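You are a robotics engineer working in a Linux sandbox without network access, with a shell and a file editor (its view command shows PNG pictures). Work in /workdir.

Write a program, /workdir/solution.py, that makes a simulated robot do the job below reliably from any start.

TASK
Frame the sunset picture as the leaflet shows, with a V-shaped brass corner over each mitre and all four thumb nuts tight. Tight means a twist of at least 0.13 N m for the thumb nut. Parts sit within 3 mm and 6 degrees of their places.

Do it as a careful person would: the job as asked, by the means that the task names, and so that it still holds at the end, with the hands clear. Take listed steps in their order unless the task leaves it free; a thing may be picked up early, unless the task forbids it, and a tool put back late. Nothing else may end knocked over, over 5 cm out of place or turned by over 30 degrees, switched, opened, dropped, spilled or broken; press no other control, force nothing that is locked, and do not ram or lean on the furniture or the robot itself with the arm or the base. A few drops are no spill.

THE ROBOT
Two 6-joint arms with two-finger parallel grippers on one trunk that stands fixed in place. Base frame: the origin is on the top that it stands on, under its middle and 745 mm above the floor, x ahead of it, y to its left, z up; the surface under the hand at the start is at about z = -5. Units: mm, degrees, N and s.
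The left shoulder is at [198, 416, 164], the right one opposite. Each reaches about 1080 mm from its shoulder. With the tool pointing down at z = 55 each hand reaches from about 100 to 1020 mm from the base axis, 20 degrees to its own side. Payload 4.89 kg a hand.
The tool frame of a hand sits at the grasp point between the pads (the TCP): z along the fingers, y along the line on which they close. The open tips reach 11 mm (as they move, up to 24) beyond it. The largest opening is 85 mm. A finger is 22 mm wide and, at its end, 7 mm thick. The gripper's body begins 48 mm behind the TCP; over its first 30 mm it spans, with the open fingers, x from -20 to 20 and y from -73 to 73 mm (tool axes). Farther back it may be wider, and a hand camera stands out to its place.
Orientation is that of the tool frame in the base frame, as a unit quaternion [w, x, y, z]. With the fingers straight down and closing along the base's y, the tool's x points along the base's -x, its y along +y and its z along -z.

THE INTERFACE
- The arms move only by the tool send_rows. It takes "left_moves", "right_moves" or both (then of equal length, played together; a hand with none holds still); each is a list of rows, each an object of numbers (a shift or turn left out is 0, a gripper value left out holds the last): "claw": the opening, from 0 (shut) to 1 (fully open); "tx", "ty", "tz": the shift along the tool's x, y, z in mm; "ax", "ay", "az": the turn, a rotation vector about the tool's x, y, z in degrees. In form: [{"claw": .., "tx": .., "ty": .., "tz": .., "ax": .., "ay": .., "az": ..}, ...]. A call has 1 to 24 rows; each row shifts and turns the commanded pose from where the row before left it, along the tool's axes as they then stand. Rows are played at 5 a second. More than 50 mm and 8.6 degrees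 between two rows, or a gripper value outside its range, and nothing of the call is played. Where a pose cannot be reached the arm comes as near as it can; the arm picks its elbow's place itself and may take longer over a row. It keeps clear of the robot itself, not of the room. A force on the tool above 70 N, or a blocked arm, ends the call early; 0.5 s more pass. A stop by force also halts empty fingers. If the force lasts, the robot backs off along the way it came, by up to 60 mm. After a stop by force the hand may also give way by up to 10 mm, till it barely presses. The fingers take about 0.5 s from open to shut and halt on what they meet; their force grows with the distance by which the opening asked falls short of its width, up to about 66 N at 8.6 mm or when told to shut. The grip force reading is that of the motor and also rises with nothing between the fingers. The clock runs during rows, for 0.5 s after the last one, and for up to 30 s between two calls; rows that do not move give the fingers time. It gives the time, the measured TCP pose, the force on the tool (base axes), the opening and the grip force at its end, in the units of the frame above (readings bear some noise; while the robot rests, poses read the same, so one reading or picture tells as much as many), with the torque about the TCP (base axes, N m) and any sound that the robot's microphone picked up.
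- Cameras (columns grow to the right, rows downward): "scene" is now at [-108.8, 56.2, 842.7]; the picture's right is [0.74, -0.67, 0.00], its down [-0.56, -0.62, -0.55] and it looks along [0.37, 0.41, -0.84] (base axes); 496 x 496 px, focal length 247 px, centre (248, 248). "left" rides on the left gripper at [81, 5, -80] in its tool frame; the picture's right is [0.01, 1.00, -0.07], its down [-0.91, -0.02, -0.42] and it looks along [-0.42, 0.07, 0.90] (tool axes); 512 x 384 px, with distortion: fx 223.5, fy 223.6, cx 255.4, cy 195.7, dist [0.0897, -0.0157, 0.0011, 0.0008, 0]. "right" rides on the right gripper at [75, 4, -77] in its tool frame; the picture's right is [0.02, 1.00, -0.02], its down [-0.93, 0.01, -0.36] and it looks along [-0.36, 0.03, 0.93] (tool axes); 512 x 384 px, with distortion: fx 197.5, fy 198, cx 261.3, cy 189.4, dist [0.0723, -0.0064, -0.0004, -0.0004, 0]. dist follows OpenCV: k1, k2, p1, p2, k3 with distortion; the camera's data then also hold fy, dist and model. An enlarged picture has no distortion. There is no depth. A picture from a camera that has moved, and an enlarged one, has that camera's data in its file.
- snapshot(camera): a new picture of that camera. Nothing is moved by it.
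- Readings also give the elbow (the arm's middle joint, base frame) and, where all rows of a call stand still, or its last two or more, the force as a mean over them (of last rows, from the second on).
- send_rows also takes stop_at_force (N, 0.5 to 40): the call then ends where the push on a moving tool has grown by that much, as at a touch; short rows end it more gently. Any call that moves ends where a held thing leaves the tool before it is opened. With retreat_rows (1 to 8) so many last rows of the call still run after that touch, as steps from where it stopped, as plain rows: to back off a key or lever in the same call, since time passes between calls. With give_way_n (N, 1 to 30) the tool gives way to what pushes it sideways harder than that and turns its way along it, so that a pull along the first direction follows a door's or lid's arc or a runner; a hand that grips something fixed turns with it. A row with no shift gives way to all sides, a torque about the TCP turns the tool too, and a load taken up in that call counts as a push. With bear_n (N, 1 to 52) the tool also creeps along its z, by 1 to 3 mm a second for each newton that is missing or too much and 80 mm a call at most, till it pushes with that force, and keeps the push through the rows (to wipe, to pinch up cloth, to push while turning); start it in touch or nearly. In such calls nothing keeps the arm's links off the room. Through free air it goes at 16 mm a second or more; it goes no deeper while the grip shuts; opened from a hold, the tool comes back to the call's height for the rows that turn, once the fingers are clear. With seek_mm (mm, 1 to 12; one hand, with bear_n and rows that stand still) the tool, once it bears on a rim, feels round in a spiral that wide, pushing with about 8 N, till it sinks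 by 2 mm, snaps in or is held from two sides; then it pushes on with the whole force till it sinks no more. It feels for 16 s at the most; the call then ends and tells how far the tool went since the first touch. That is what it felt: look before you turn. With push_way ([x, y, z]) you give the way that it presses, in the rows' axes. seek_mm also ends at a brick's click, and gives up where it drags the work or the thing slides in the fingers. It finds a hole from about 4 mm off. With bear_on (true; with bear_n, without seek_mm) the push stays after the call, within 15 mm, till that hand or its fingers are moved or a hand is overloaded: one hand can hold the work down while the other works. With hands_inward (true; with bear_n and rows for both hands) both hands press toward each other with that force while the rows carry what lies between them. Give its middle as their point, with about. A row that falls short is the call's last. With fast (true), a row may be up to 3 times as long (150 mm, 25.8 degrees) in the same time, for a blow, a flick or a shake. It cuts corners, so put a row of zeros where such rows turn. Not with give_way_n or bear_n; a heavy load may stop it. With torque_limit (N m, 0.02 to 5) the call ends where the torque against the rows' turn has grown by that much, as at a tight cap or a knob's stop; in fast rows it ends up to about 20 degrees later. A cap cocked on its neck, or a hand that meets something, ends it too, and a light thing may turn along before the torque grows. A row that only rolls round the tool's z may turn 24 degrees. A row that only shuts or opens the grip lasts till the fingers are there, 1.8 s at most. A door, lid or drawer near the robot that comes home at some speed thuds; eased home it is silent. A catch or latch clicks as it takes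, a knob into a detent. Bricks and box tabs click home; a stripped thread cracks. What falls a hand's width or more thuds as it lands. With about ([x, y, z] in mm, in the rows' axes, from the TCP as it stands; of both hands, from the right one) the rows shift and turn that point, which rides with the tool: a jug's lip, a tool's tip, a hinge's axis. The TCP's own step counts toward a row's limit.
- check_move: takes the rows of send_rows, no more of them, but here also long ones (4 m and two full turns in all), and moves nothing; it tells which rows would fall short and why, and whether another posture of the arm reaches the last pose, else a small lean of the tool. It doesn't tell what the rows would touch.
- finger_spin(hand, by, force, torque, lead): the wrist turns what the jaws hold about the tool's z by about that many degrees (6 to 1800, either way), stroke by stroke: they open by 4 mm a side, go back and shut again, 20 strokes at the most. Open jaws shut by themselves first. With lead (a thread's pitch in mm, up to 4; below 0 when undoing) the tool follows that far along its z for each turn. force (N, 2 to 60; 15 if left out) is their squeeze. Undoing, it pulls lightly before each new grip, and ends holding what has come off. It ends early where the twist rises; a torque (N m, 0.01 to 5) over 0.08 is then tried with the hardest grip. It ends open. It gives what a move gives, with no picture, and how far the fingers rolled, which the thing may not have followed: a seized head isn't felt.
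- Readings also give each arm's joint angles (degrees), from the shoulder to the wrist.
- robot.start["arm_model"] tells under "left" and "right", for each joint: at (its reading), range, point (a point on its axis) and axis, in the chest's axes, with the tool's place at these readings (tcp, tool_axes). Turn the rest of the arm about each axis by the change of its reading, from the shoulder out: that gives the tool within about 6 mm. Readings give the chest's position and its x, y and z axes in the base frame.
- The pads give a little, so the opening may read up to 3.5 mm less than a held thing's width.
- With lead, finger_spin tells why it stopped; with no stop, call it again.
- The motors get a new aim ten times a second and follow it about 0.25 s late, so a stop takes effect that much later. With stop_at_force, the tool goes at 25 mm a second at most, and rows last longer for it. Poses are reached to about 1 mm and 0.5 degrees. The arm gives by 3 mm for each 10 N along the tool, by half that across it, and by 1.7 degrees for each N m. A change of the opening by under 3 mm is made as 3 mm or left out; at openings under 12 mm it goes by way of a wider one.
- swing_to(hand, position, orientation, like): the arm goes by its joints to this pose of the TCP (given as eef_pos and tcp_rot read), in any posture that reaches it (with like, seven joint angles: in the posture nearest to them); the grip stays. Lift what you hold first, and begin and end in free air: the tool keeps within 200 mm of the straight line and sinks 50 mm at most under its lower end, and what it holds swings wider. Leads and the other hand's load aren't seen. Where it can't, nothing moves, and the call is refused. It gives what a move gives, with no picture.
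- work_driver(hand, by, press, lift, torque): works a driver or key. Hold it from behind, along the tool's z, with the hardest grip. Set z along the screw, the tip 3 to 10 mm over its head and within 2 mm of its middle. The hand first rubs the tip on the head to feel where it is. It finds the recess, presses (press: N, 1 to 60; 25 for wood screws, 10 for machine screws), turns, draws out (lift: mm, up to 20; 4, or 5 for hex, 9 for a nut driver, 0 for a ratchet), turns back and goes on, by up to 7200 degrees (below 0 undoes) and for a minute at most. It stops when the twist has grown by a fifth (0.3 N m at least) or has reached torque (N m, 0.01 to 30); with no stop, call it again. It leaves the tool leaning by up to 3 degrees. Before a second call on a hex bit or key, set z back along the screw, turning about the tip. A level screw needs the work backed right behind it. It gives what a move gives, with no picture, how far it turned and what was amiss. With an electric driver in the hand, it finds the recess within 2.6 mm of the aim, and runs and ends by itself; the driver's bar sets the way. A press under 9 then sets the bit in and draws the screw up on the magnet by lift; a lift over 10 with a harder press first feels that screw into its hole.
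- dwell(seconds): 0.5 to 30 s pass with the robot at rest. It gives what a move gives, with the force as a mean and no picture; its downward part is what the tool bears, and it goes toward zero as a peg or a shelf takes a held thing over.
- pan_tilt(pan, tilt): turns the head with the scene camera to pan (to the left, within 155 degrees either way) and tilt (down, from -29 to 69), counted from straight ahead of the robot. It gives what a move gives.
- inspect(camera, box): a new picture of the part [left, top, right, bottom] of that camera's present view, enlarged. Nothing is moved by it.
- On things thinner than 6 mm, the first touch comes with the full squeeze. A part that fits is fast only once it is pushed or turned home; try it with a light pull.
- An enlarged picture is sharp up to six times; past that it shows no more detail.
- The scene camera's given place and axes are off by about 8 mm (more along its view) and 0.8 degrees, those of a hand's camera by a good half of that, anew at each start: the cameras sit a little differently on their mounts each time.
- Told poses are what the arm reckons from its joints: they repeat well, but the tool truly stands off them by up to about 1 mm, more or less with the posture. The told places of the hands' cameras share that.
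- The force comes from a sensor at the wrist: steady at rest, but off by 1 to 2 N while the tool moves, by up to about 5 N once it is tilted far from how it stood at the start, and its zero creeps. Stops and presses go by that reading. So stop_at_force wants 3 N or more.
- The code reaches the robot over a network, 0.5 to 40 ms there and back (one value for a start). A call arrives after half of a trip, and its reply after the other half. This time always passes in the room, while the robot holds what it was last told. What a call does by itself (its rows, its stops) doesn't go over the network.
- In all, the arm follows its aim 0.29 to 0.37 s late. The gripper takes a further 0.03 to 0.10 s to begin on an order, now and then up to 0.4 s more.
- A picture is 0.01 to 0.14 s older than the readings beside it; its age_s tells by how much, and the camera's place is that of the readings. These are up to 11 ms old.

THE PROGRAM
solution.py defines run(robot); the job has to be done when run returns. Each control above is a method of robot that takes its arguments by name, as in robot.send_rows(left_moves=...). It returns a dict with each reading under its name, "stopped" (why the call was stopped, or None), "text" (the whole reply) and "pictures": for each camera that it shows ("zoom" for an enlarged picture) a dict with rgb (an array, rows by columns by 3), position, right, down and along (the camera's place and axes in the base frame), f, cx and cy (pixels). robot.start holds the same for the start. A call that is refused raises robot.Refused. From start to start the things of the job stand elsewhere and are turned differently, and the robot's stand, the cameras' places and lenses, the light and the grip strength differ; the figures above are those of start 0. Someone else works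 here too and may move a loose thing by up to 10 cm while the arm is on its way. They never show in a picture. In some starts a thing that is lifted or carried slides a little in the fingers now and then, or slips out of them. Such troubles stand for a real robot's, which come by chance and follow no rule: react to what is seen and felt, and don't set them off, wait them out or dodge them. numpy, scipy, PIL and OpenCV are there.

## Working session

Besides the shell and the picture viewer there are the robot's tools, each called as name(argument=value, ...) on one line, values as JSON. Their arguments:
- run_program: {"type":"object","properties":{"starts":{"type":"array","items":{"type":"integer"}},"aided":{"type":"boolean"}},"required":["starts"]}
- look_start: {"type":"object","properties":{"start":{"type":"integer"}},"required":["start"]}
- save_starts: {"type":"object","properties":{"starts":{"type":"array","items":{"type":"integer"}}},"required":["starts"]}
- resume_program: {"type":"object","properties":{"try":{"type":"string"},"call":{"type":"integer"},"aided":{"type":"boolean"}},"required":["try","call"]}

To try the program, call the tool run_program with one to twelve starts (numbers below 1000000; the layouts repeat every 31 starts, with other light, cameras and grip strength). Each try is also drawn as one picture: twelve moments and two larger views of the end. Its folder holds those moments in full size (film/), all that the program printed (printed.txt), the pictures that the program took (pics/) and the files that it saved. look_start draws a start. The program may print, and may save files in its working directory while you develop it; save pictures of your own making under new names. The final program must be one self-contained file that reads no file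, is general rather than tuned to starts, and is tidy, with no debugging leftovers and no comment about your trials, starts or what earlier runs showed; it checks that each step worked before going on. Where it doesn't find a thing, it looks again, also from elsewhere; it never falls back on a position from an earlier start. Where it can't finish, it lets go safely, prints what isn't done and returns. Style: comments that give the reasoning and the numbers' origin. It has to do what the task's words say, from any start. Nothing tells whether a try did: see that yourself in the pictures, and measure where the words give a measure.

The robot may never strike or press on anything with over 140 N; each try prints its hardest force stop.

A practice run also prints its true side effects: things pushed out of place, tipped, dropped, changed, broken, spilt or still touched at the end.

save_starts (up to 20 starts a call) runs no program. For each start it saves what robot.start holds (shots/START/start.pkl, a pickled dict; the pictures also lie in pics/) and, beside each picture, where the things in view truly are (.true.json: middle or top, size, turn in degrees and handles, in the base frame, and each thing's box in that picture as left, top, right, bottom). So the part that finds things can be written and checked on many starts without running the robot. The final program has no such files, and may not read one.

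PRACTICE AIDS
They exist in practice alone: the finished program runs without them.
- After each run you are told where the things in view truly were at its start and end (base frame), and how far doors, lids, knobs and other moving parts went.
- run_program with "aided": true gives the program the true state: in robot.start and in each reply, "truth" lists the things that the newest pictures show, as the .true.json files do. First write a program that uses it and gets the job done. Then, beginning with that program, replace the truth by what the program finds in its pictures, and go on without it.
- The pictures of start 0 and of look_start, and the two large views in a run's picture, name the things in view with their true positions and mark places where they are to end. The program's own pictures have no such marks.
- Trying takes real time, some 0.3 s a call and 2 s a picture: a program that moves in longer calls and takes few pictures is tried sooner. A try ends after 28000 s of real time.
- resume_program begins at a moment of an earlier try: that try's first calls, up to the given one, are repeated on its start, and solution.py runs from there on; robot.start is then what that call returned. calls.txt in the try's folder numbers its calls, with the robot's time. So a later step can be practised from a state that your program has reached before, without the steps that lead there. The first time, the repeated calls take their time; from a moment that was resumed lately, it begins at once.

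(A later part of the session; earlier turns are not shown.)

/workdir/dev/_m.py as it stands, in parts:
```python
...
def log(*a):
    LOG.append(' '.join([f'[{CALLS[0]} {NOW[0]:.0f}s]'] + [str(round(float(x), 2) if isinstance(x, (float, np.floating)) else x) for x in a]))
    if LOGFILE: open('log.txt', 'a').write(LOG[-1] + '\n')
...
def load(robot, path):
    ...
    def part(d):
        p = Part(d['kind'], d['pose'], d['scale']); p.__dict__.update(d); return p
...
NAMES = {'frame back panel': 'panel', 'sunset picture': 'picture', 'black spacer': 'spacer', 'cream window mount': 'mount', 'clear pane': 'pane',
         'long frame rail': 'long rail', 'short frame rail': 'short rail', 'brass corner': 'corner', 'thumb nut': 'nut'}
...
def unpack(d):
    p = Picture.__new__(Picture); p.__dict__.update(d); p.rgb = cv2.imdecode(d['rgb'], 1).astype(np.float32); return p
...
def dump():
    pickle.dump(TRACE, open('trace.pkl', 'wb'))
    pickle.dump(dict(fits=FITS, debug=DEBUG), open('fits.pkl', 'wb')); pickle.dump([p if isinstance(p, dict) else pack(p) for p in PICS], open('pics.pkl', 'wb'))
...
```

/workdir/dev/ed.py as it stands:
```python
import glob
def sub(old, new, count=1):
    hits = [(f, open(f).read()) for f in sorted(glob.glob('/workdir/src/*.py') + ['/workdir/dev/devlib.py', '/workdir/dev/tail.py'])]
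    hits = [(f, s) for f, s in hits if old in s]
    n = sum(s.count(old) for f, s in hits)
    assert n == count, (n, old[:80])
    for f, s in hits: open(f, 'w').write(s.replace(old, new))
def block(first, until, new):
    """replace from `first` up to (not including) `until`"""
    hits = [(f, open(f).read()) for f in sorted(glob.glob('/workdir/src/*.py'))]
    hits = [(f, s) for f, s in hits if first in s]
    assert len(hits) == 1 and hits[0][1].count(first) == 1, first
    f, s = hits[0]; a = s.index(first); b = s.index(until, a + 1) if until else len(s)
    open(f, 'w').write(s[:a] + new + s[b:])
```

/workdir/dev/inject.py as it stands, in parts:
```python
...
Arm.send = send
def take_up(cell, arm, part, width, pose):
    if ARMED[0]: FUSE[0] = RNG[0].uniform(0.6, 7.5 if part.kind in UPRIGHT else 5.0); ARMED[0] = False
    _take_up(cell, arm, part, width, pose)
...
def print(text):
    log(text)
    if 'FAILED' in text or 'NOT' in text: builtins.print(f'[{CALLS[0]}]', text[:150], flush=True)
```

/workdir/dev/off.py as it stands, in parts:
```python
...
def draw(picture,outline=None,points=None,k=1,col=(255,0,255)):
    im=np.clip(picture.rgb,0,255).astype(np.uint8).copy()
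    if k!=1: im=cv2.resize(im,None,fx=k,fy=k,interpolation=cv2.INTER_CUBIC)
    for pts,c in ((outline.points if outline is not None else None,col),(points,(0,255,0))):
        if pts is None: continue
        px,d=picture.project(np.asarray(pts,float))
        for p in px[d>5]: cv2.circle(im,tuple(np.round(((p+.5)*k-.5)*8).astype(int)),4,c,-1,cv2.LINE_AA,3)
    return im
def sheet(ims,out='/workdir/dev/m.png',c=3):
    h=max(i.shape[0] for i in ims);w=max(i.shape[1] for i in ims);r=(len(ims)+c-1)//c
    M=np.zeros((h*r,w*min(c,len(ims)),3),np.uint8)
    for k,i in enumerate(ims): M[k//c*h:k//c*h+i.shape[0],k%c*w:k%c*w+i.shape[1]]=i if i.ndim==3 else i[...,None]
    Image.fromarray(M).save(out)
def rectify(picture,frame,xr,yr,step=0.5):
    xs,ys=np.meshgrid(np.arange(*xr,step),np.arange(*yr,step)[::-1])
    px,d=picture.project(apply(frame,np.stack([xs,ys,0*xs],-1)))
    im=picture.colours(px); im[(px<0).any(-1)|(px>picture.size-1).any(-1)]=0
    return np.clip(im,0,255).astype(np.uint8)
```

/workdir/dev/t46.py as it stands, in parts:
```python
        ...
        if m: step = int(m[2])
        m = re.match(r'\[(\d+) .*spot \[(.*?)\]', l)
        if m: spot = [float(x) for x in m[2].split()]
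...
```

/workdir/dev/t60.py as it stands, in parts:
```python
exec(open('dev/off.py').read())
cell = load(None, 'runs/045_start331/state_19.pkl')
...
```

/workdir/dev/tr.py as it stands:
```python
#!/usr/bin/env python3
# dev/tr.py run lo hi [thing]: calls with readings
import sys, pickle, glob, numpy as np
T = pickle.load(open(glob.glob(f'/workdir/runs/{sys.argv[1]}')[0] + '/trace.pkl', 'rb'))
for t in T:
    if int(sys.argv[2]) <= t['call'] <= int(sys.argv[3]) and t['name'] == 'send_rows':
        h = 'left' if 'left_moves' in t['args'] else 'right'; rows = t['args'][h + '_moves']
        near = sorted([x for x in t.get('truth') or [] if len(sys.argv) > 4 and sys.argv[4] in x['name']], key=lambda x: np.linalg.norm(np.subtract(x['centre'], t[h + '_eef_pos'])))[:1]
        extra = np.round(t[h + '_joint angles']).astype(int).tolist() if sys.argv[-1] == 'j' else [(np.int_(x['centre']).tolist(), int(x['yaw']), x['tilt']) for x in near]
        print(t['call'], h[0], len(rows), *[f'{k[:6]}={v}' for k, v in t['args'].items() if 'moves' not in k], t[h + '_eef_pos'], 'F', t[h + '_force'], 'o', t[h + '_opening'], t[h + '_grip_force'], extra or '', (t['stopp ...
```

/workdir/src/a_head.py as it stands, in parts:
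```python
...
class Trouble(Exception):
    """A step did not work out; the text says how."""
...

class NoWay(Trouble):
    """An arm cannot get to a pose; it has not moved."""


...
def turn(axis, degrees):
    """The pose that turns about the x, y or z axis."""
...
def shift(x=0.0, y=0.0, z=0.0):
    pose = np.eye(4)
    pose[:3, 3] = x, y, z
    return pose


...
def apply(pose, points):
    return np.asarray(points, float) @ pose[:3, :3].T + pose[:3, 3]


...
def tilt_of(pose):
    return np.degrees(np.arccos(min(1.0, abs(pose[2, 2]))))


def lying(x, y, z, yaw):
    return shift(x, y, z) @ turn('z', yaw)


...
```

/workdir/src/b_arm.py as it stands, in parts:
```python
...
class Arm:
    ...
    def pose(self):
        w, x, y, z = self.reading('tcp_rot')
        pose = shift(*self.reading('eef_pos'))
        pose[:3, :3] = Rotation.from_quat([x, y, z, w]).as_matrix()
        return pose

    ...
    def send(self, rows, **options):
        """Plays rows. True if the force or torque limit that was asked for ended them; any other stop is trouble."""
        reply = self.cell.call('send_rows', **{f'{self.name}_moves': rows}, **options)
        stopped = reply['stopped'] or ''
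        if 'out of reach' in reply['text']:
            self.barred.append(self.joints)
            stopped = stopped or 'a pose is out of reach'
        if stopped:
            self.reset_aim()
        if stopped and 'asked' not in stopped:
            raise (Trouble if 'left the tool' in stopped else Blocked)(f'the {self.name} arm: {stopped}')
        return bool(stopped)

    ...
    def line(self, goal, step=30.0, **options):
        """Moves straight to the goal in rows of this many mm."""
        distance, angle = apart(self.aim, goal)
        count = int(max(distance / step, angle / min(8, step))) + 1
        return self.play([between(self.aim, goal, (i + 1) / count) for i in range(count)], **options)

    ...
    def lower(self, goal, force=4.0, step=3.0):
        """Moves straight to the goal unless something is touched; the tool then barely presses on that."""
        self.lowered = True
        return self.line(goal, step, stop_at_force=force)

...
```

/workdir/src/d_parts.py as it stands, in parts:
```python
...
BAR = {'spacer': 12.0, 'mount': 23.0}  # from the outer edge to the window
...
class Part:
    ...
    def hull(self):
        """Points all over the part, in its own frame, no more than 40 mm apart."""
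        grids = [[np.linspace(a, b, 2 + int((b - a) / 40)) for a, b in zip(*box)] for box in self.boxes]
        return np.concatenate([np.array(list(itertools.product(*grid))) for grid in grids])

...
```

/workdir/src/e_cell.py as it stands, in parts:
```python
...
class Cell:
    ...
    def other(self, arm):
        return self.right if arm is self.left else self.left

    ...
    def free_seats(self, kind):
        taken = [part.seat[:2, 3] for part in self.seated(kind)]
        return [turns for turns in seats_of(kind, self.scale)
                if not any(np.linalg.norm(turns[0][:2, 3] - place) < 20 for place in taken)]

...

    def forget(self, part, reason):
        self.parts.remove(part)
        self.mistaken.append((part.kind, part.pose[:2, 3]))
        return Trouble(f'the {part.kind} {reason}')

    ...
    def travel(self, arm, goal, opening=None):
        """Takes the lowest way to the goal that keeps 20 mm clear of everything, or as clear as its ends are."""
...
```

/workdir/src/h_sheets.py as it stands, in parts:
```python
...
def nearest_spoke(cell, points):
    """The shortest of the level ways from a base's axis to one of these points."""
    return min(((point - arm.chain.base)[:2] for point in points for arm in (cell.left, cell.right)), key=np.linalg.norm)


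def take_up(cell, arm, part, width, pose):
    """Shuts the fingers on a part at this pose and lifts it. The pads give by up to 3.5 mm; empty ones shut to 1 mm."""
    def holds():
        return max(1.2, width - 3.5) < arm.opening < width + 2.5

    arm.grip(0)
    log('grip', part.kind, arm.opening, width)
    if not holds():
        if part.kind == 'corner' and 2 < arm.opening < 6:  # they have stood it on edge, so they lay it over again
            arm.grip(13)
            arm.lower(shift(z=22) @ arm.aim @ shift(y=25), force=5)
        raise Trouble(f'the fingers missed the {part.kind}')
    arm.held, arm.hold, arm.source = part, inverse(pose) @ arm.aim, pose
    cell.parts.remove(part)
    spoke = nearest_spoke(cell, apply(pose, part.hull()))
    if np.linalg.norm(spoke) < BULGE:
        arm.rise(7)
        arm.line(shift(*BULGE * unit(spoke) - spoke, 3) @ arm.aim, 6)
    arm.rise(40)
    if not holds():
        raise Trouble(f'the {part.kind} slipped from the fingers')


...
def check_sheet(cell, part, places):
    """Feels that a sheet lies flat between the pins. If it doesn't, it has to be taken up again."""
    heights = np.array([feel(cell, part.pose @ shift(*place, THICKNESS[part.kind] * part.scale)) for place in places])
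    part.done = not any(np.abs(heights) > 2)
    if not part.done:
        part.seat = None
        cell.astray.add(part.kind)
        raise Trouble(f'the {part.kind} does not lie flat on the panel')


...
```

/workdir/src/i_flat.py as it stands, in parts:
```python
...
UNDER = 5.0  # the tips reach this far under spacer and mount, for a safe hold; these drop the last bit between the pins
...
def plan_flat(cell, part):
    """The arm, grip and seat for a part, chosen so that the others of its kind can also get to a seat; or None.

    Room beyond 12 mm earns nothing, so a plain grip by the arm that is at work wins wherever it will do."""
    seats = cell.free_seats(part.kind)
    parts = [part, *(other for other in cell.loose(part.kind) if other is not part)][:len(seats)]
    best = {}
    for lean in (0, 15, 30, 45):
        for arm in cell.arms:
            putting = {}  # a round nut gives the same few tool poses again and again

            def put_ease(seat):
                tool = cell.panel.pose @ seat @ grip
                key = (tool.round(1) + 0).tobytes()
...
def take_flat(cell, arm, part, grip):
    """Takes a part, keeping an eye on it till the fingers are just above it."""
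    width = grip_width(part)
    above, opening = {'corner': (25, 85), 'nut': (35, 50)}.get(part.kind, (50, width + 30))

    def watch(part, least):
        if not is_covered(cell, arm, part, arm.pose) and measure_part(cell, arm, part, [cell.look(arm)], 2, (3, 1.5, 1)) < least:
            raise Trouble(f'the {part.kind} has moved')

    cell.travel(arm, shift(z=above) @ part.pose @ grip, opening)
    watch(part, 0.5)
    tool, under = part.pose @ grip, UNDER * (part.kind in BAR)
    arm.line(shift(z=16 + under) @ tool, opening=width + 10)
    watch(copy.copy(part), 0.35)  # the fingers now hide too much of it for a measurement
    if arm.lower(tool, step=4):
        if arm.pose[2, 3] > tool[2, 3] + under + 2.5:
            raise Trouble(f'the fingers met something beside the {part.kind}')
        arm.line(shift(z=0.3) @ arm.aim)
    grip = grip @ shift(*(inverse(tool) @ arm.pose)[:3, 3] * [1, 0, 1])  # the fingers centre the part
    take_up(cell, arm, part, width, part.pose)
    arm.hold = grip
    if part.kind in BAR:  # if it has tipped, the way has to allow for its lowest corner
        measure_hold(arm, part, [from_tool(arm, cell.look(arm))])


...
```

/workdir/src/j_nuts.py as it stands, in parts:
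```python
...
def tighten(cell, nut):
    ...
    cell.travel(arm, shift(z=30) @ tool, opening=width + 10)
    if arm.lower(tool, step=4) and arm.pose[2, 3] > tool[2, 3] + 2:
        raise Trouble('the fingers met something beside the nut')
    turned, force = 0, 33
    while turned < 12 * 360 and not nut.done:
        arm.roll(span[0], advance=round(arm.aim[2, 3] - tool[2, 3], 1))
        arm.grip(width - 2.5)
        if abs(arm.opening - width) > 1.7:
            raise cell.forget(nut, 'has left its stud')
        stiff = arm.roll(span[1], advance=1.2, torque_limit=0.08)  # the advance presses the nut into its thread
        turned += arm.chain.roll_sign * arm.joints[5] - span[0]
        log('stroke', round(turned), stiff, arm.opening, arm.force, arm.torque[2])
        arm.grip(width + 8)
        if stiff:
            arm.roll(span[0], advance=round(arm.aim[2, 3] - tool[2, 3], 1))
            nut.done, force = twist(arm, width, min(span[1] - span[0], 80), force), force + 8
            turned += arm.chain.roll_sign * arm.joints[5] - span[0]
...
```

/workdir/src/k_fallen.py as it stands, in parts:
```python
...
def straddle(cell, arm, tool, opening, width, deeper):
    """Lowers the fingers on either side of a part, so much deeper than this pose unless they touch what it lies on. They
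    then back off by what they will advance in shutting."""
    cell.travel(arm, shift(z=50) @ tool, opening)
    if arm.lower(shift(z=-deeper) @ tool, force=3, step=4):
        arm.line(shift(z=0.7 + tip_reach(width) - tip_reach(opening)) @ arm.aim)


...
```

```bash
cd /workdir && cut -c1-330 runs/047_start362/log.txt | sed 's/^\[[^]]*\] //'
```

```text
29 0 180 [(132, -1.3), (132, -1.3), (132, -1.3)]
29 0 135 [(142, 1.2), (140, 0.7), (126, -2.8)]
29 0 90 [(158, 1.4), (150, -0.8), (144, -2.3)]
29 15 180 [(106, 0.7), (110, 2.2), (112, 2.2)]
29 30 180 [(98, 6.5), (108, 9.1), (112, 11.5)]
29 30 135 [(112, 5.6), (122, 7.8), (122, 7.5)]
29 30 90 [(118, 3.0), (122, 3.2), (124, 3.7)]
29 45 135 [(108, 9.4), (118, 13.5), (118, 11.6)]
29 45 90 [(112, 7.2), (116, 7.6), (116, 7.5)]
29 45 270 [(112, 7.2), (116, 7.6), (116, 7.5)]
29 60 90 [(108, -1.8), (112, 14.6), (112, 13.1)]
29 60 45 [(100, -3.2), (112, 15.9), (112, 24.5)]
29 60 0 [(76, -7.2), (106, 14.9), (106, 30.0)]
0 0 180 [(132, -1.3), (132, -1.3), (132, -1.3)]
0 0 135 [(140, 0.7), (134, -0.8), (126, -2.8)]
0 0 90 [(152, -0.1), (138, -3.8), (138, -3.8)]
0 15 180 [(106, 0.7), (112, 2.7), (114, 2.7)]
0 30 180 [(100, 7.0), (110, 10.7), (112, 11.5)]
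0 30 135 [(104, 3.7), (112, 5.4), (112, 5.1)]
0 30 90 [(108, 0.6), (110, 0.3), (110, 0.3)]
0 45 135 [(94, 6.1), (110, 10.1), (112, 10.1)]
0 45 90 [(92, 2.4), (106, 5.1), (106, 5.0)]
0 45 270 [(92, 2.4), (106, 5.1), (106, 5.0)]
0 60 90 [(80, -6.6), (102, 9.8), (106, 10.4)]
0 60 45 [(82, -6.3), (108, 15.2), (110, 22.6)]
0 60 0 [(76, -7.2), (106, 14.9), (110, 30.0)]
right hand would fall short: row 2 (row 2: the arm would meet the robot's body; short by 3.0 mm and 0.0 degrees; no clear posture reaches the last pose from here; it does with the tool turned by [23.0, 19.0, 0.0] degrees about the base axes)
```

```bash
cd /workdir && python3 - <<'E'
exec(open('dev/ed.py').read())
sub('''    cell.travel(arm, shift(z=above) @ part.pose @ grip, opening)
    watch(part, 0.5)
    tool, under = part.pose @ grip, UNDER * (part.kind in BAR)
    arm.line(shift(z=16 + under) @ tool, opening=width + 10)
''', '''    cell.travel(arm, drawn_back(part.pose @ grip, above), opening)
    watch(part, 0.5)
    tool, under = part.pose @ grip, UNDER * (part.kind in BAR)
    arm.line(drawn_back(tool, 16 + under), opening=width + 10)
''')
sub('''def take_up(cell, arm, part, width, pose):''', '''def drawn_back(tool, height):
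    """The tool drawn back along its axis till it is so much higher. A leaning hand thus gets in under an overhang."""
    return tool @ shift(z=height / tool[2, 2])


def take_up(cell, arm, part, width, pose):''')
sub('''    spoke = nearest_spoke(cell, apply(pose, part.hull()))
''', '''    spoke = nearest_spoke(cell, apply(arm.aim, np.r_[arm.load, [[-17, 0, 24], [17, 0, 24]]]))  # the tips, with a margin
''')
sub('''    seats = cell.free_seats(part.kind)
    parts = [part,''', '''    if part.kind == 'nut':  # it is round, so its grips can be lined up with the nearest base
        part.pose = lying(*part.pose[:3, 3], np.degrees(np.arctan2(*nearest_spoke(cell, [part.centre])[::-1])))
    seats = cell.free_seats(part.kind)
    parts = [part,''')
sub('''    cell.travel(arm, shift(z=50) @ tool, opening)
    if arm.lower(shift(z=-deeper) @ tool, force=3, step=4):''', '''    cell.travel(arm, shift(z=50) @ tool, opening)
    if arm.lower(shift(z=-deeper) @ tool, force=3, step=4):''')
sub('''class NoWay(Trouble):''', '''class Slipped(Trouble):
    """What a hand held has left it."""


class NoWay(Trouble):''')
sub("raise (Trouble if 'left the tool'", "raise (Slipped if 'left the tool'")
sub('''    def forget(self, part, reason):''', '''    def unseat(self, part, reason):
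        """The part will be looked for from its seat on, before any other."""
        self.parts.remove(part)
        self.parts.insert(0, part)
        part.seat = None
        self.astray.add(part.kind)
        return Trouble(f'the {part.kind} {reason}')

    def forget(self, part, reason):''')
sub('''        part.seat = None
        cell.astray.add(part.kind)
        raise Trouble(f'the {part.kind} does not lie flat on the panel')''', '''        raise cell.unseat(part, 'does not lie flat on the panel')''')
sub("raise cell.forget(nut, 'has left its stud')", "raise cell.unseat(nut, 'is not on its stud')")
E
python3 dev/tr.py 046_start351 359 372 "short frame rail" | cut -c1-200; for s in 046_start362 046_start363; do awk '/STEP 2 /,/STEP 3 /' runs/$s/log.txt | grep -v seen | cut -c1-130 | head -32; done; awk '/STEP 6 /,/STEP 7 /' runs/046_start363/log.txt | grep -v seen | cut -c1-130 | head -14
```

```text
360 l 5 [282.8, 108.1, 103.2] F [0.3, -0.2, -0.7] o 24.5 78.1 [([284, 108, 72], -179, 0)] 
361 l 1 [281.4, 114.8, 90.9] F [-0.1, -0.6, -0.8] o 24.5 77.8 [([282, 114, 59], -180, 1)] 
362 l 7 stop_a=4.0 [281.4, 114.8, 69.9] F [-0.1, -0.2, -0.7] o 24.5 77.5 [([282, 114, 38], -180, 1)] 
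363 l 5 [281.7, 108.0, 69.7] F [-0.6, 2.3, -0.2] o 24.5 77.5 [([282, 108, 38], -180, 1)] 
364 l 8 stop_a=4.0 [281.9, 107.9, 63.0] F [-0.1, 0.4, -0.8] o 24.5 78.1 [([282, 107, 31], -180, 1)] row 5: the force on the tool changed by as mu
365 l 15 bear_n=9 [281.4, 107.7, 59.0] F [-3.3, 2.7, 7.3] o 24.5 77.2 [([283, 107, 27], -180, 1)] 
366 l 15 bear_n=9 [281.4, 107.6, 58.6] F [-3.4, 2.7, 7.7] o 24.5 77.9 [([283, 107, 27], -180, 1)] 
367 l 15 bear_n=9 [283.1, 108.5, 57.6] F [0.2, -0.4, -0.4] o 0.0 60.5 [([283, 109, 23], -179, 0)] row 5: the held thing left the tool; the comm
368 l 2 [283.0, 108.5, 57.5] F [0.1, -0.3, -0.3] o 0.0 60.4 [([283, 109, 23], -179, 0)] 
369 l 1 [283.0, 108.5, 57.5] F [0.0, -0.4, -0.3] o 10.1 0.1 [([283, 109, 23], -179, 0)] 
370 l 5 [282.7, 108.8, 107.6] F [0.0, -0.6, -1.2] o 10.1 0.1 [([283, 109, 23], -179, 0)] 
371 l 5 [326.2, -11.5, 250.3] F [-0.3, -0.5, -0.9] o 85.1 0.0 [([284, -91, 23], 0, 0)] 
372 l 1 [326.3, -11.6, 250.1] F [-0.2, -0.5, -0.9] o 85.1 0.1 [([284, -91, 23], 0, 0)] 
[87 155s] STEP 2 the picture
[96 175s] picture [327.9 766.8  80.1  -0.4  90. ] 0.63
[96 175s] printed 24.02 wood 0.01
[96 175s] plans [(17, 1, (), -1), (17, -1, (), -1), (15, 1, (), 1)] 11
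[99 182s] grip picture 3.3 3.06
[103 190s] panel [-0.41 -0.22  0.  ] 0.97
[104 190s] peaks [56.  64.5] [45.38 20.13] 2.5 45.38
[107 197s] foot short 2.9
[114 211s] touch 14.55 0
[117 216s] touch 14.35 0
[118 218s] Trouble with the picture: the picture does not lie flat on the panel.
[125 225s] fallen picture [343.9 304.3  26.   93.1   7.8] 0.73
[131 241s] fallen picture [343.9 304.2  25.6  93.1   7.7] 0.8
[131 241s] plans [(1, -1, (38, np.float64(18.0)), -1), (0, -1, (50, np.float64(18.0)), -1), (-1, -1, (38, np.float64(18.0)), 1)] 4
[133 266s] scoop left -1 38 52.08 18.0
[136 276s] grip picture 3.3 5.06
[140 282s] panel [-0.64  2.32  1.15] 0.23
[143 287s] panel [ 0.27 14.    3.35] 1.0
[146 294s] panel [-0.34  0.12  0.01] 0.97
[147 294s] peaks [38.75 41.5  44.   49.5 ] [12.24 14.08 15.73 71.04] 2.6 71.04
[151 301s] foot short 9.09
[158 314s] touch 22.15 0
[161 320s] touch 11.35 0
[162 322s] Trouble with the picture: the picture does not lie flat on the panel.
[170 336s] fallen picture [333.  300.7  27.8 100.3  10.3] 0.66
[177 360s] fallen picture [333.  300.5  27.9 100.2  10. ] 0.76
[177 360s] plans [(4, 1, (28, np.float64(18.0)), -1), (4, -1, (28, np.float64(18.0)), -1), (2, -1, (28, np.float64(18.0)), 1)] 14
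[179 384s] scoop left -1 28 52.18 18.0
[182 392s] grip picture 3.3 5.06
[186 397s] panel [-0.24  3.24 -0.31] 0.27
[189 400s] panel [2.49 7.31 2.93] 1.0
[192 404s] panel [-0.39  0.01 -0.07] 0.98
[86 156s] STEP 2 the picture
[94 172s] picture [258.1 512.7  75.2   6.8  90. ] 0.52
[94 172s] printed 45.0 wood 0.6
[94 172s] plans [(12, 1, (), -1), (11, 1, (), -1), (10, 1, (), 1)] 6
[97 180s] grip picture 3.3 3.11
[98 181s]    TEXT stopped in row 5 (left hand): the held thing left the tool; the commanded pose is now the measured one
[98 181s] Trouble with the picture: the left arm: stopped in row 5 (left hand): the held thing left the tool; the commanded pose i
[108 197s] fallen picture [436.8 337.2 -19.4  89.3   6.1] 0.73
[114 213s] fallen picture [380.7 312.1  -7.6   6.3   7.4] 0.53
[120 238s] picture [259.1 512.5  75.2   5.4  90. ] 0.55
[120 238s] printed 42.93 wood 0.6
[120 238s] plans [(13, 1, (), -1), (12, 1, (), -1), (11, 1, (), 1)] 6
[123 248s] grip picture 3.3 3.11
[128 259s] panel [ 0.27 -0.04  0.05] 0.98
[129 259s] peaks [59.25] [30.85] 2.44 30.85
[133 268s] foot short 1.01
[140 283s] touch -0.31 0
[143 290s] touch -0.21 0
[144 291s] Done: the picture.
[144 291s] STEP 3 finding the pane
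[239 432s] STEP 6 the pane
[243 438s] rack [259.1 487.5  -8.9   6.1   0. ] 0.58
[243 438s] plans [(16, 1, (), -1), (16, -1, (), -1), (14, 1, (), 1)] 12
[247 449s] grip pane 3.3 3.11
[254 461s] panel [ 0.18 -0.56  0.06] 0.99
[255 461s] peaks [46.75 58.75] [19.75 41.01] 2.81 41.01
[258 467s] foot short 10.69
[265 482s] touch 8.27 0
[268 488s] touch 7.97 0
[269 489s] Trouble with the pane: the pane does not lie flat on the panel.
[276 496s] fallen pane [259.4  15.5  19.7   0.3   5.6] 0.49
[282 513s] fallen pane [257.9  16.9   6.8  -0.8   5. ] 0.45
[282 513s] Trouble with the pane: the pane is not in sight.
[289 538s] fallen pane [274.7  15.5  20.9   0.2   3.8] 0.65
```

```bash
cd /workdir && python3 dev/tr.py 046_start363 246 263 "clear pane" | cut -c1-150; cat > dev/t61.py <<'E'
import glob,re
for f in sorted(glob.glob('runs/04[0-6]_start*/log.txt')+glob.glob('runs/03[6-9]_start*/log.txt')):
    cur=None
    for l in open(f):
        m=re.match(r'\[(\d+) \d+s\] (.*)',l)
        if not m: continue
        c,t=m.groups()
        if t.startswith('scoop'): sc=1
        if t.startswith(('rack','printed')): sc=0
        if t.startswith('grip p'): kind=t.split()[1]
        if t.startswith('peaks'): cur=[f[5:8]+f[14:17],c,kind[:3],sc,re.sub(r'\s+',' ',t[6:t.rindex(']')+1])]
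        if t.startswith('foot short') and cur: cur.append(float(t.split()[-1]))
        if t.startswith('touch') and cur:
            cur.append(float(t.split()[1])); n=cur[4].split(']')[0].count('.')
            if abs(cur[-1])>2 or cur[-2]>4 or n==0: print(*cur)
            else: ok=globals().get('ok',0)+1
            cur=None
print(ok)
E
python3 dev/t61.py
```

```text
246 l 9 stop_a=5 [307.6, 469.5, 159.8] F [-0.2, 0.8, 0.2] o 30.0 0.1 [([262, 465, 75], 6, 90)] 
247 l 1 [307.6, 469.5, 159.8] F [-0.1, 0.5, 0.1] o 3.3 33.4 [([262, 465, 75], 6, 90)] 
248 l 5 [307.4, 469.2, 165.5] F [0.4, 1.6, -2.0] o 3.3 33.2 [([262, 465, 81], 6, 90)] 
249 l 1 [309.0, 469.4, 168.7] F [0.1, 1.5, -2.3] o 3.3 34.1 [([264, 465, 84], 6, 90)] 
250 l 5 [309.1, 469.0, 209.2] F [0.4, 0.7, -2.6] o 3.3 32.9 [([264, 465, 124], 6, 90)] 
251 l 24 [294.3, 115.5, 226.7] F [0.3, 1.1, -2.6] o 3.3 33.5 [([338, 128, 142], -164, 90)] 
252 l 3 [267.0, 81.2, 223.6] F [1.2, 0.8, -1.8] o 3.3 33.9 [([313, 81, 139], -180, 90)] 
253 l 1 [267.0, 81.3, 223.7] F [1.2, 0.8, -2.0] o 3.3 33.4 [([313, 81, 139], -180, 90)] 
256 l 6 [233.9, -26.2, 194.2] F [0.5, 1.3, 0.6] o 3.3 33.4 [([275, 25, 121], -177, 55)] 
257 l 1 [234.4, -27.9, 186.8] F [1.0, 1.3, 0.4] o 3.3 33.6 [([275, 23, 113], -177, 55)] 
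258 l 20 stop_a=3 [235.0, -7.4, 158.4] F [0.4, 1.6, -0.1] o 3.3 33.4 [([277, 44, 86], -177, 55)] row 15: the force on the tool changed by as m
259 l 3 [234.4, -8.1, 158.4] F [-0.2, 1.4, 1.3] o 38.1 0.8 [([276, 40, 75], -179, 48)] 
260 l 15 [234.0, -56.6, 58.9] F [0.5, 1.2, 1.0] o 38.1 0.4 [([276, 16, 29], -180, 5)] 
261 l 5 stop_a=3 [234.8, -57.3, 47.1] F [0.3, 0.9, 1.8] o 38.1 0.1 [([276, 16, 26], -180, 4)] 
262 l 6 [235.0, -67.4, 47.8] F [0.4, 1.5, 1.8] o 38.1 0.1 [([276, 16, 26], -180, 4)] 
263 l 2 [234.6, -95.6, 89.4] F [0.2, 2.0, 1.7] o 38.1 0.1 [([276, 16, 26], -180, 4)] 
036134 197 pan 0 [57.75 63.25] [16.17 8.54] 0.92 7.62
036173 198 pan 0 [44.5 58. ] [15.48 19.85] 6.91 -0.21
036177 370 pan 0 [68. 69.75 73. ] [14.2 15.92 31.17] 39.22 0.41
037188 103 pic 0 [53.75] [51.99] 9.38
037195 104 pic 0 [67.] [32.78] 5.59 -0.3
037202 102 pic 0 [74.25] [65.46] 5.7 0.06
037202 220 pan 0 [56.25] [49.26] 5.44 -0.32
041311 106 pic 0 [66.] [40.06] 4.42 -0.04
041313 101 pic 0 [34.75] [85.63] 10.65 11.13
041314 102 pic 0 [53. 55.25 58.25 64. ] [17.77 16.58 18. 40.74] 5.32 -0.65
043330 105 pic 0 [73.75] [32.82] 6.33 0.35
044333 134 pic 1 [77.75] [94.53] 17.84 25.35
044333 204 pic 1 [61.25] [65.34] 4.41 -0.15
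044334 123 pic 1 [54.5] [87.29] 5.93 22.47
044335 124 pic 1 [54.75] [70.84] 4.1 0.02
044338 228 pan 0 [] [] 3.08 3.94
044339 121 pic 1 [50.] [49.34] 5.32 -0.28
045333 103 pic 0 [58.] [77.23] 7.62 -0.27
045334 121 pic 1 [54.5] [81.22] 8.07 22.58
045339 120 pic 1 [50.75] [42.5] 4.5 -0.31
046362 104 pic 0 [56. 64.5] [45.38 20.13] 2.9 14.55
046362 147 pic 1 [38.75 41.5 44. 49.5 ] [12.24 14.08 15.73 71.04] 9.09 22.15
046363 255 pan 0 [46.75 58.75] [19.75 41.01] 10.69 8.27
133
```

```bash
cd /workdir && cat > dev/t62.py <<'E'
# collects held-sheet pictures -> dev/held.pkl
exec(open('dev/off.py').read())
import re
S=[]
for f in sorted(glob.glob('runs/04[0-6]_start*/log.txt')):
    d=os.path.dirname(f); L=open(f).read().split('\n')
    if not any('peaks' in l for l in L) or not os.path.exists(d+'/pics.pkl'): continue
    pics={p['call']:p for p in pickle.load(open(d+'/pics.pkl','rb'))}; T={t['call']:t for t in pickle.load(open(d+'/trace.pkl','rb'))}
    st=sorted(glob.glob(d+'/state_[2-9].pkl'))
    if not st: continue
    s=pickle.load(open(st[0],'rb'))['cell']['scale']
    for l in L:
        m=re.match(r'\[(\d+) \d+s\] (.*)',l)
        if not m: continue
        c,t=m.groups(); c=int(c)
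        if t.startswith('scoop'): sc=1
        if t.startswith(('rack','printed')): sc=0
        if t.startswith('grip p'): kind=t.split()[1]
        if t.startswith('peaks'):
            r=T[c-2]; a=T[c]['args']['camera']; w,x,y,z=r[a+'_tcp_rot']; tool=shift(*r[a+'_eef_pos']); tool[:3,:3]=Rotation.from_quat([x,y,z,w]).as_matrix()
            tr=[q for q in (pics[c-1]['truth'] or []) if NAMES.get(q['name'])==kind]
            S.append(dict(run=d,call=c,kind=kind,scoop=sc,scale=s,tool=tool,full=pics[c-1],zoom=pics[c],truth=tr[0] if tr else None,log=t,short=None,touch=None))
        if t.startswith('foot short') and S[-1]['short'] is None: S[-1]['short']=float(t.split()[-1])
        if t.startswith('touch') and S and S[-1]['touch'] is None: S[-1]['touch']=float(t.split()[1])
pickle.dump(S,open('dev/held.pkl','wb')); print(len(S))
E
python3 dev/t62.py; cat > dev/t63.py <<'E'
exec(open('dev/off.py').read())
S=pickle.load(open('dev/held.pkl','rb')); ims=[]
sel=[s for s in S if s['touch'] and abs(s['touch'])>2]+S[3:60:4]
for s in sel[:22]:
    p=unpack(s['full']); tool=s['tool']; lean=np.degrees(np.arcsin(tool[2,0])); tool=tool@turn('y',-lean)
    if tilt_of(tool)>2: tool=tool@turn('y',2*lean)
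    im=rectify(p,tool@shift(z=6.4),(-8,8),(35,80),0.14).copy()
    cv2.putText(im,s['run'][-3:]+s['kind'][:2],(2,12),0,.45,(255,255,0),1); y=int((80-58)/.14); im[y,:12]=(255,0,0); ims.append(im)
sheet(ims,c=11)
E
python3 dev/t63.py
```

```text
117
```

View /workdir/dev/m.png

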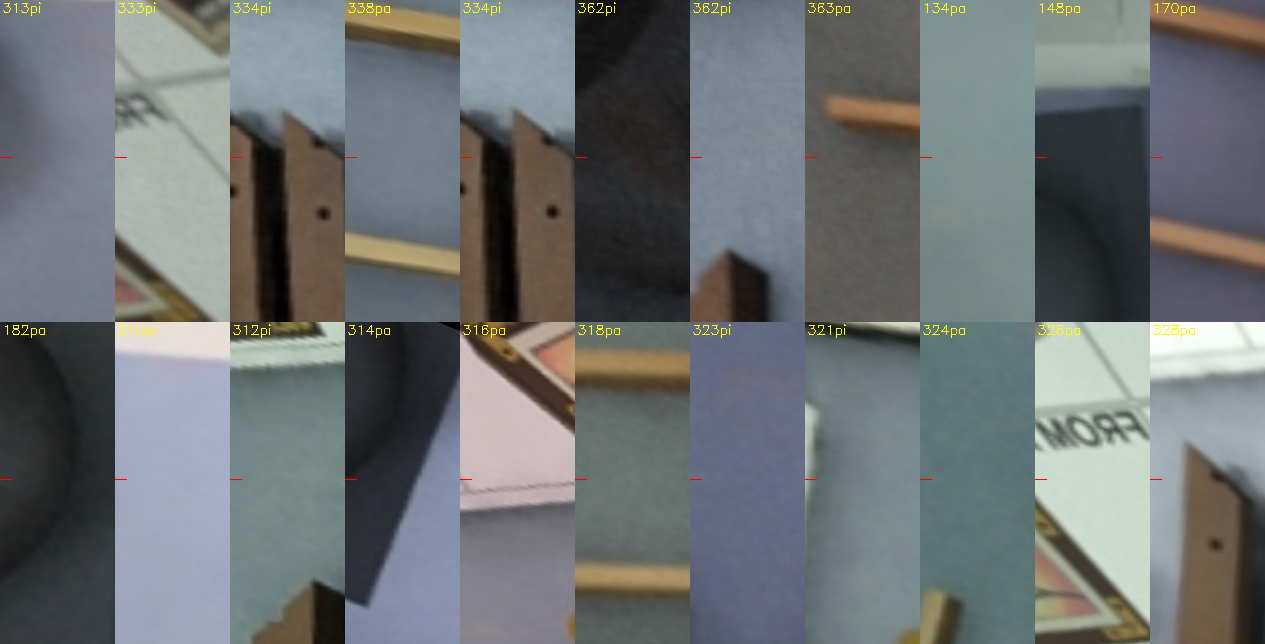

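```bash
cd /workdir && sed -i 's/im=rectify(p,tool@shift(z=6.4),(-8,8),(35,80),0.14).copy()/im=np.rot90(rectify(p,tool@shift(z=6.4),(35,80),(-8,8),0.14)).copy()/' dev/t63.py && python3 dev/t63.py
```

```text
(no output)
```

View /workdir/dev/m.png

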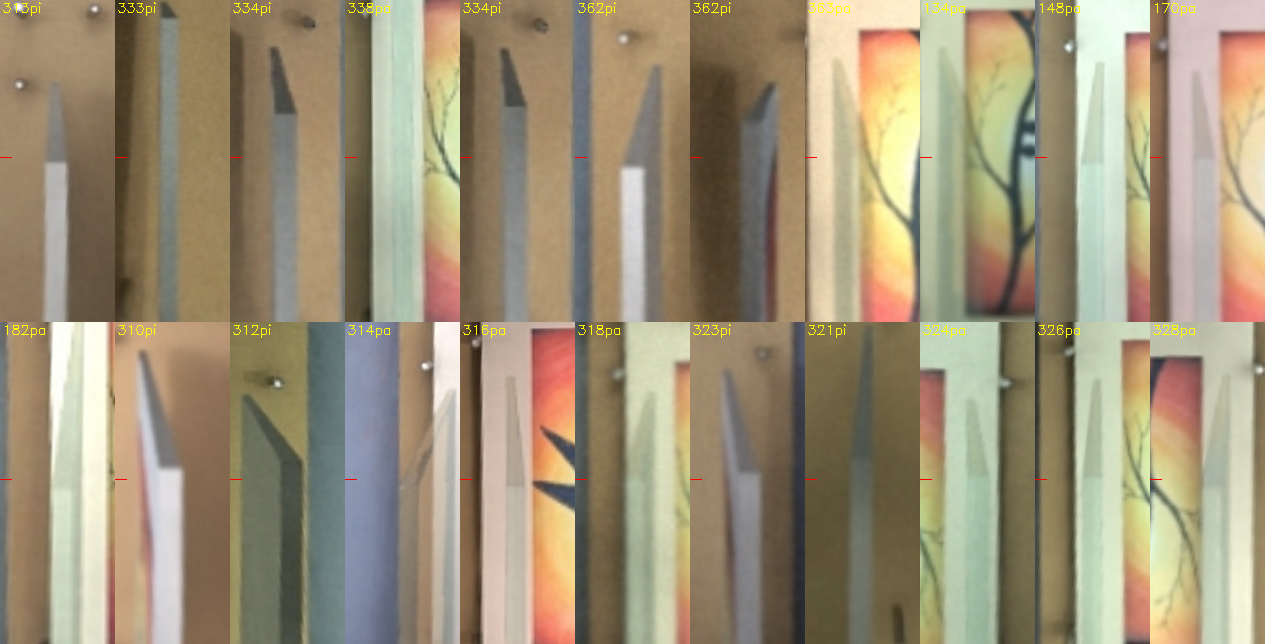

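```bash
cd /workdir && cat > dev/t64.py <<'E'
exec(open('dev/off.py').read())
import re
S=pickle.load(open('dev/held.pkl','rb')); ims=[]; n=0
for s in S:
    xs,ys=[np.array(a.split(),float) for a in re.findall(r'\[(.*?)\]',s['log'])]
    odd = len(xs)==0 or ys.argmax()!=len(ys)-1 or ys[-1]<16 or xs[-1]<54
    if odd:
        print(s['run'][5:8],s['run'][-3:],s['kind'],s['scoop'],xs,ys,s['short'],s['touch']); 
        im=cv2.resize(draw(unpack(s['zoom'])),(240,180),interpolation=cv2.INTER_AREA); cv2.putText(im,s['run'][-3:]+s['kind'][:2],(2,12),0,.45,(255,0,0),1); ims.append(im)
sheet(ims,c=6)
for sc in (0,1):
  print(sc, np.sort([round(float(re.findall(r'\[(.*?)\]',s['log'])[0].split()[-1])) for s in S if s['scoop']==sc and '[]' not in s['log']]))
  print(np.sort([round(s['short']) for s in S if s['scoop']==sc and s['short'] is not None]))
E
python3 dev/t64.py
```

```text
040 189 picture 0 [32.75 58.  ] [68.66 38.06] 1.14 -0.3
040 190 pane 0 [58.5] [10.67] -0.21 -0.71
041 313 picture 0 [34.75] [85.63] 10.65 11.13
041 318 picture 0 [53.] [52.84] 0.48 -0.18
044 338 pane 0 [] [] 3.08 3.94
044 339 picture 1 [50.] [49.34] 5.32 -0.28
045 332 picture 0 [] [] 19.39 None
045 333 pane 1 [61.75] [13.72] -5.83 -0.19
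045 335 picture 1 [45.5 49.5] [14.53 87.3 ] 3.77 -0.13
045 339 picture 1 [50.75] [42.5] 4.5 -0.31
045 339 pane 1 [44.25 47.25 50.75] [61.11 20.51 66.01] 0.95 -0.52
046 362 picture 0 [56.  64.5] [45.38 20.13] 2.9 14.55
046 362 picture 1 [38.75 41.5  44.   49.5 ] [12.24 14.08 15.73 71.04] 9.09 22.15
0 [35 53 56 56 56 56 57 57 57 57 57 57 57 57 57 57 57 57 57 58 58 58 58 58 58 58 58 58 58 58 58 58 58 58 58 58 58 58 58 58 58 58 58 58 59 59 59 59 59 59 59 59 59 59 59 59 59 59 59 59 59 59 59 59 60 60
 60 60 60 60 60 60 61 61 61 62 62 63 64 64 64 65 66 66 66 68 69 74 75]
[-1 -1 -1 -1 -1 -1 -1 -1 -1  0  0  0  0  0  0  0  0  0  0  0  0  0  0  0  0  0  0  0  0  0  0  0  0  0  0  0  0  0  0  0  0  0  0  0  0  0  0  0  1  1  1  1  1  1  1  1  1  1  1  1  1  1  1  1  1  1
  1  1  1  1  2  2  2  3  3  3  3  3  3  3  4  4  5  6  8 11 11 19]
1 [50 50 50 51 51 54 54 55 55 55 56 56 57 57 57 58 58 59 59 61 62 67 77 78 78 78]
[-12 -12  -7  -7  -6  -5  -4  -4  -2  -1  -1  -1   0   1   2   3   4   4   4   4   5   6   8   9  18  18]
```

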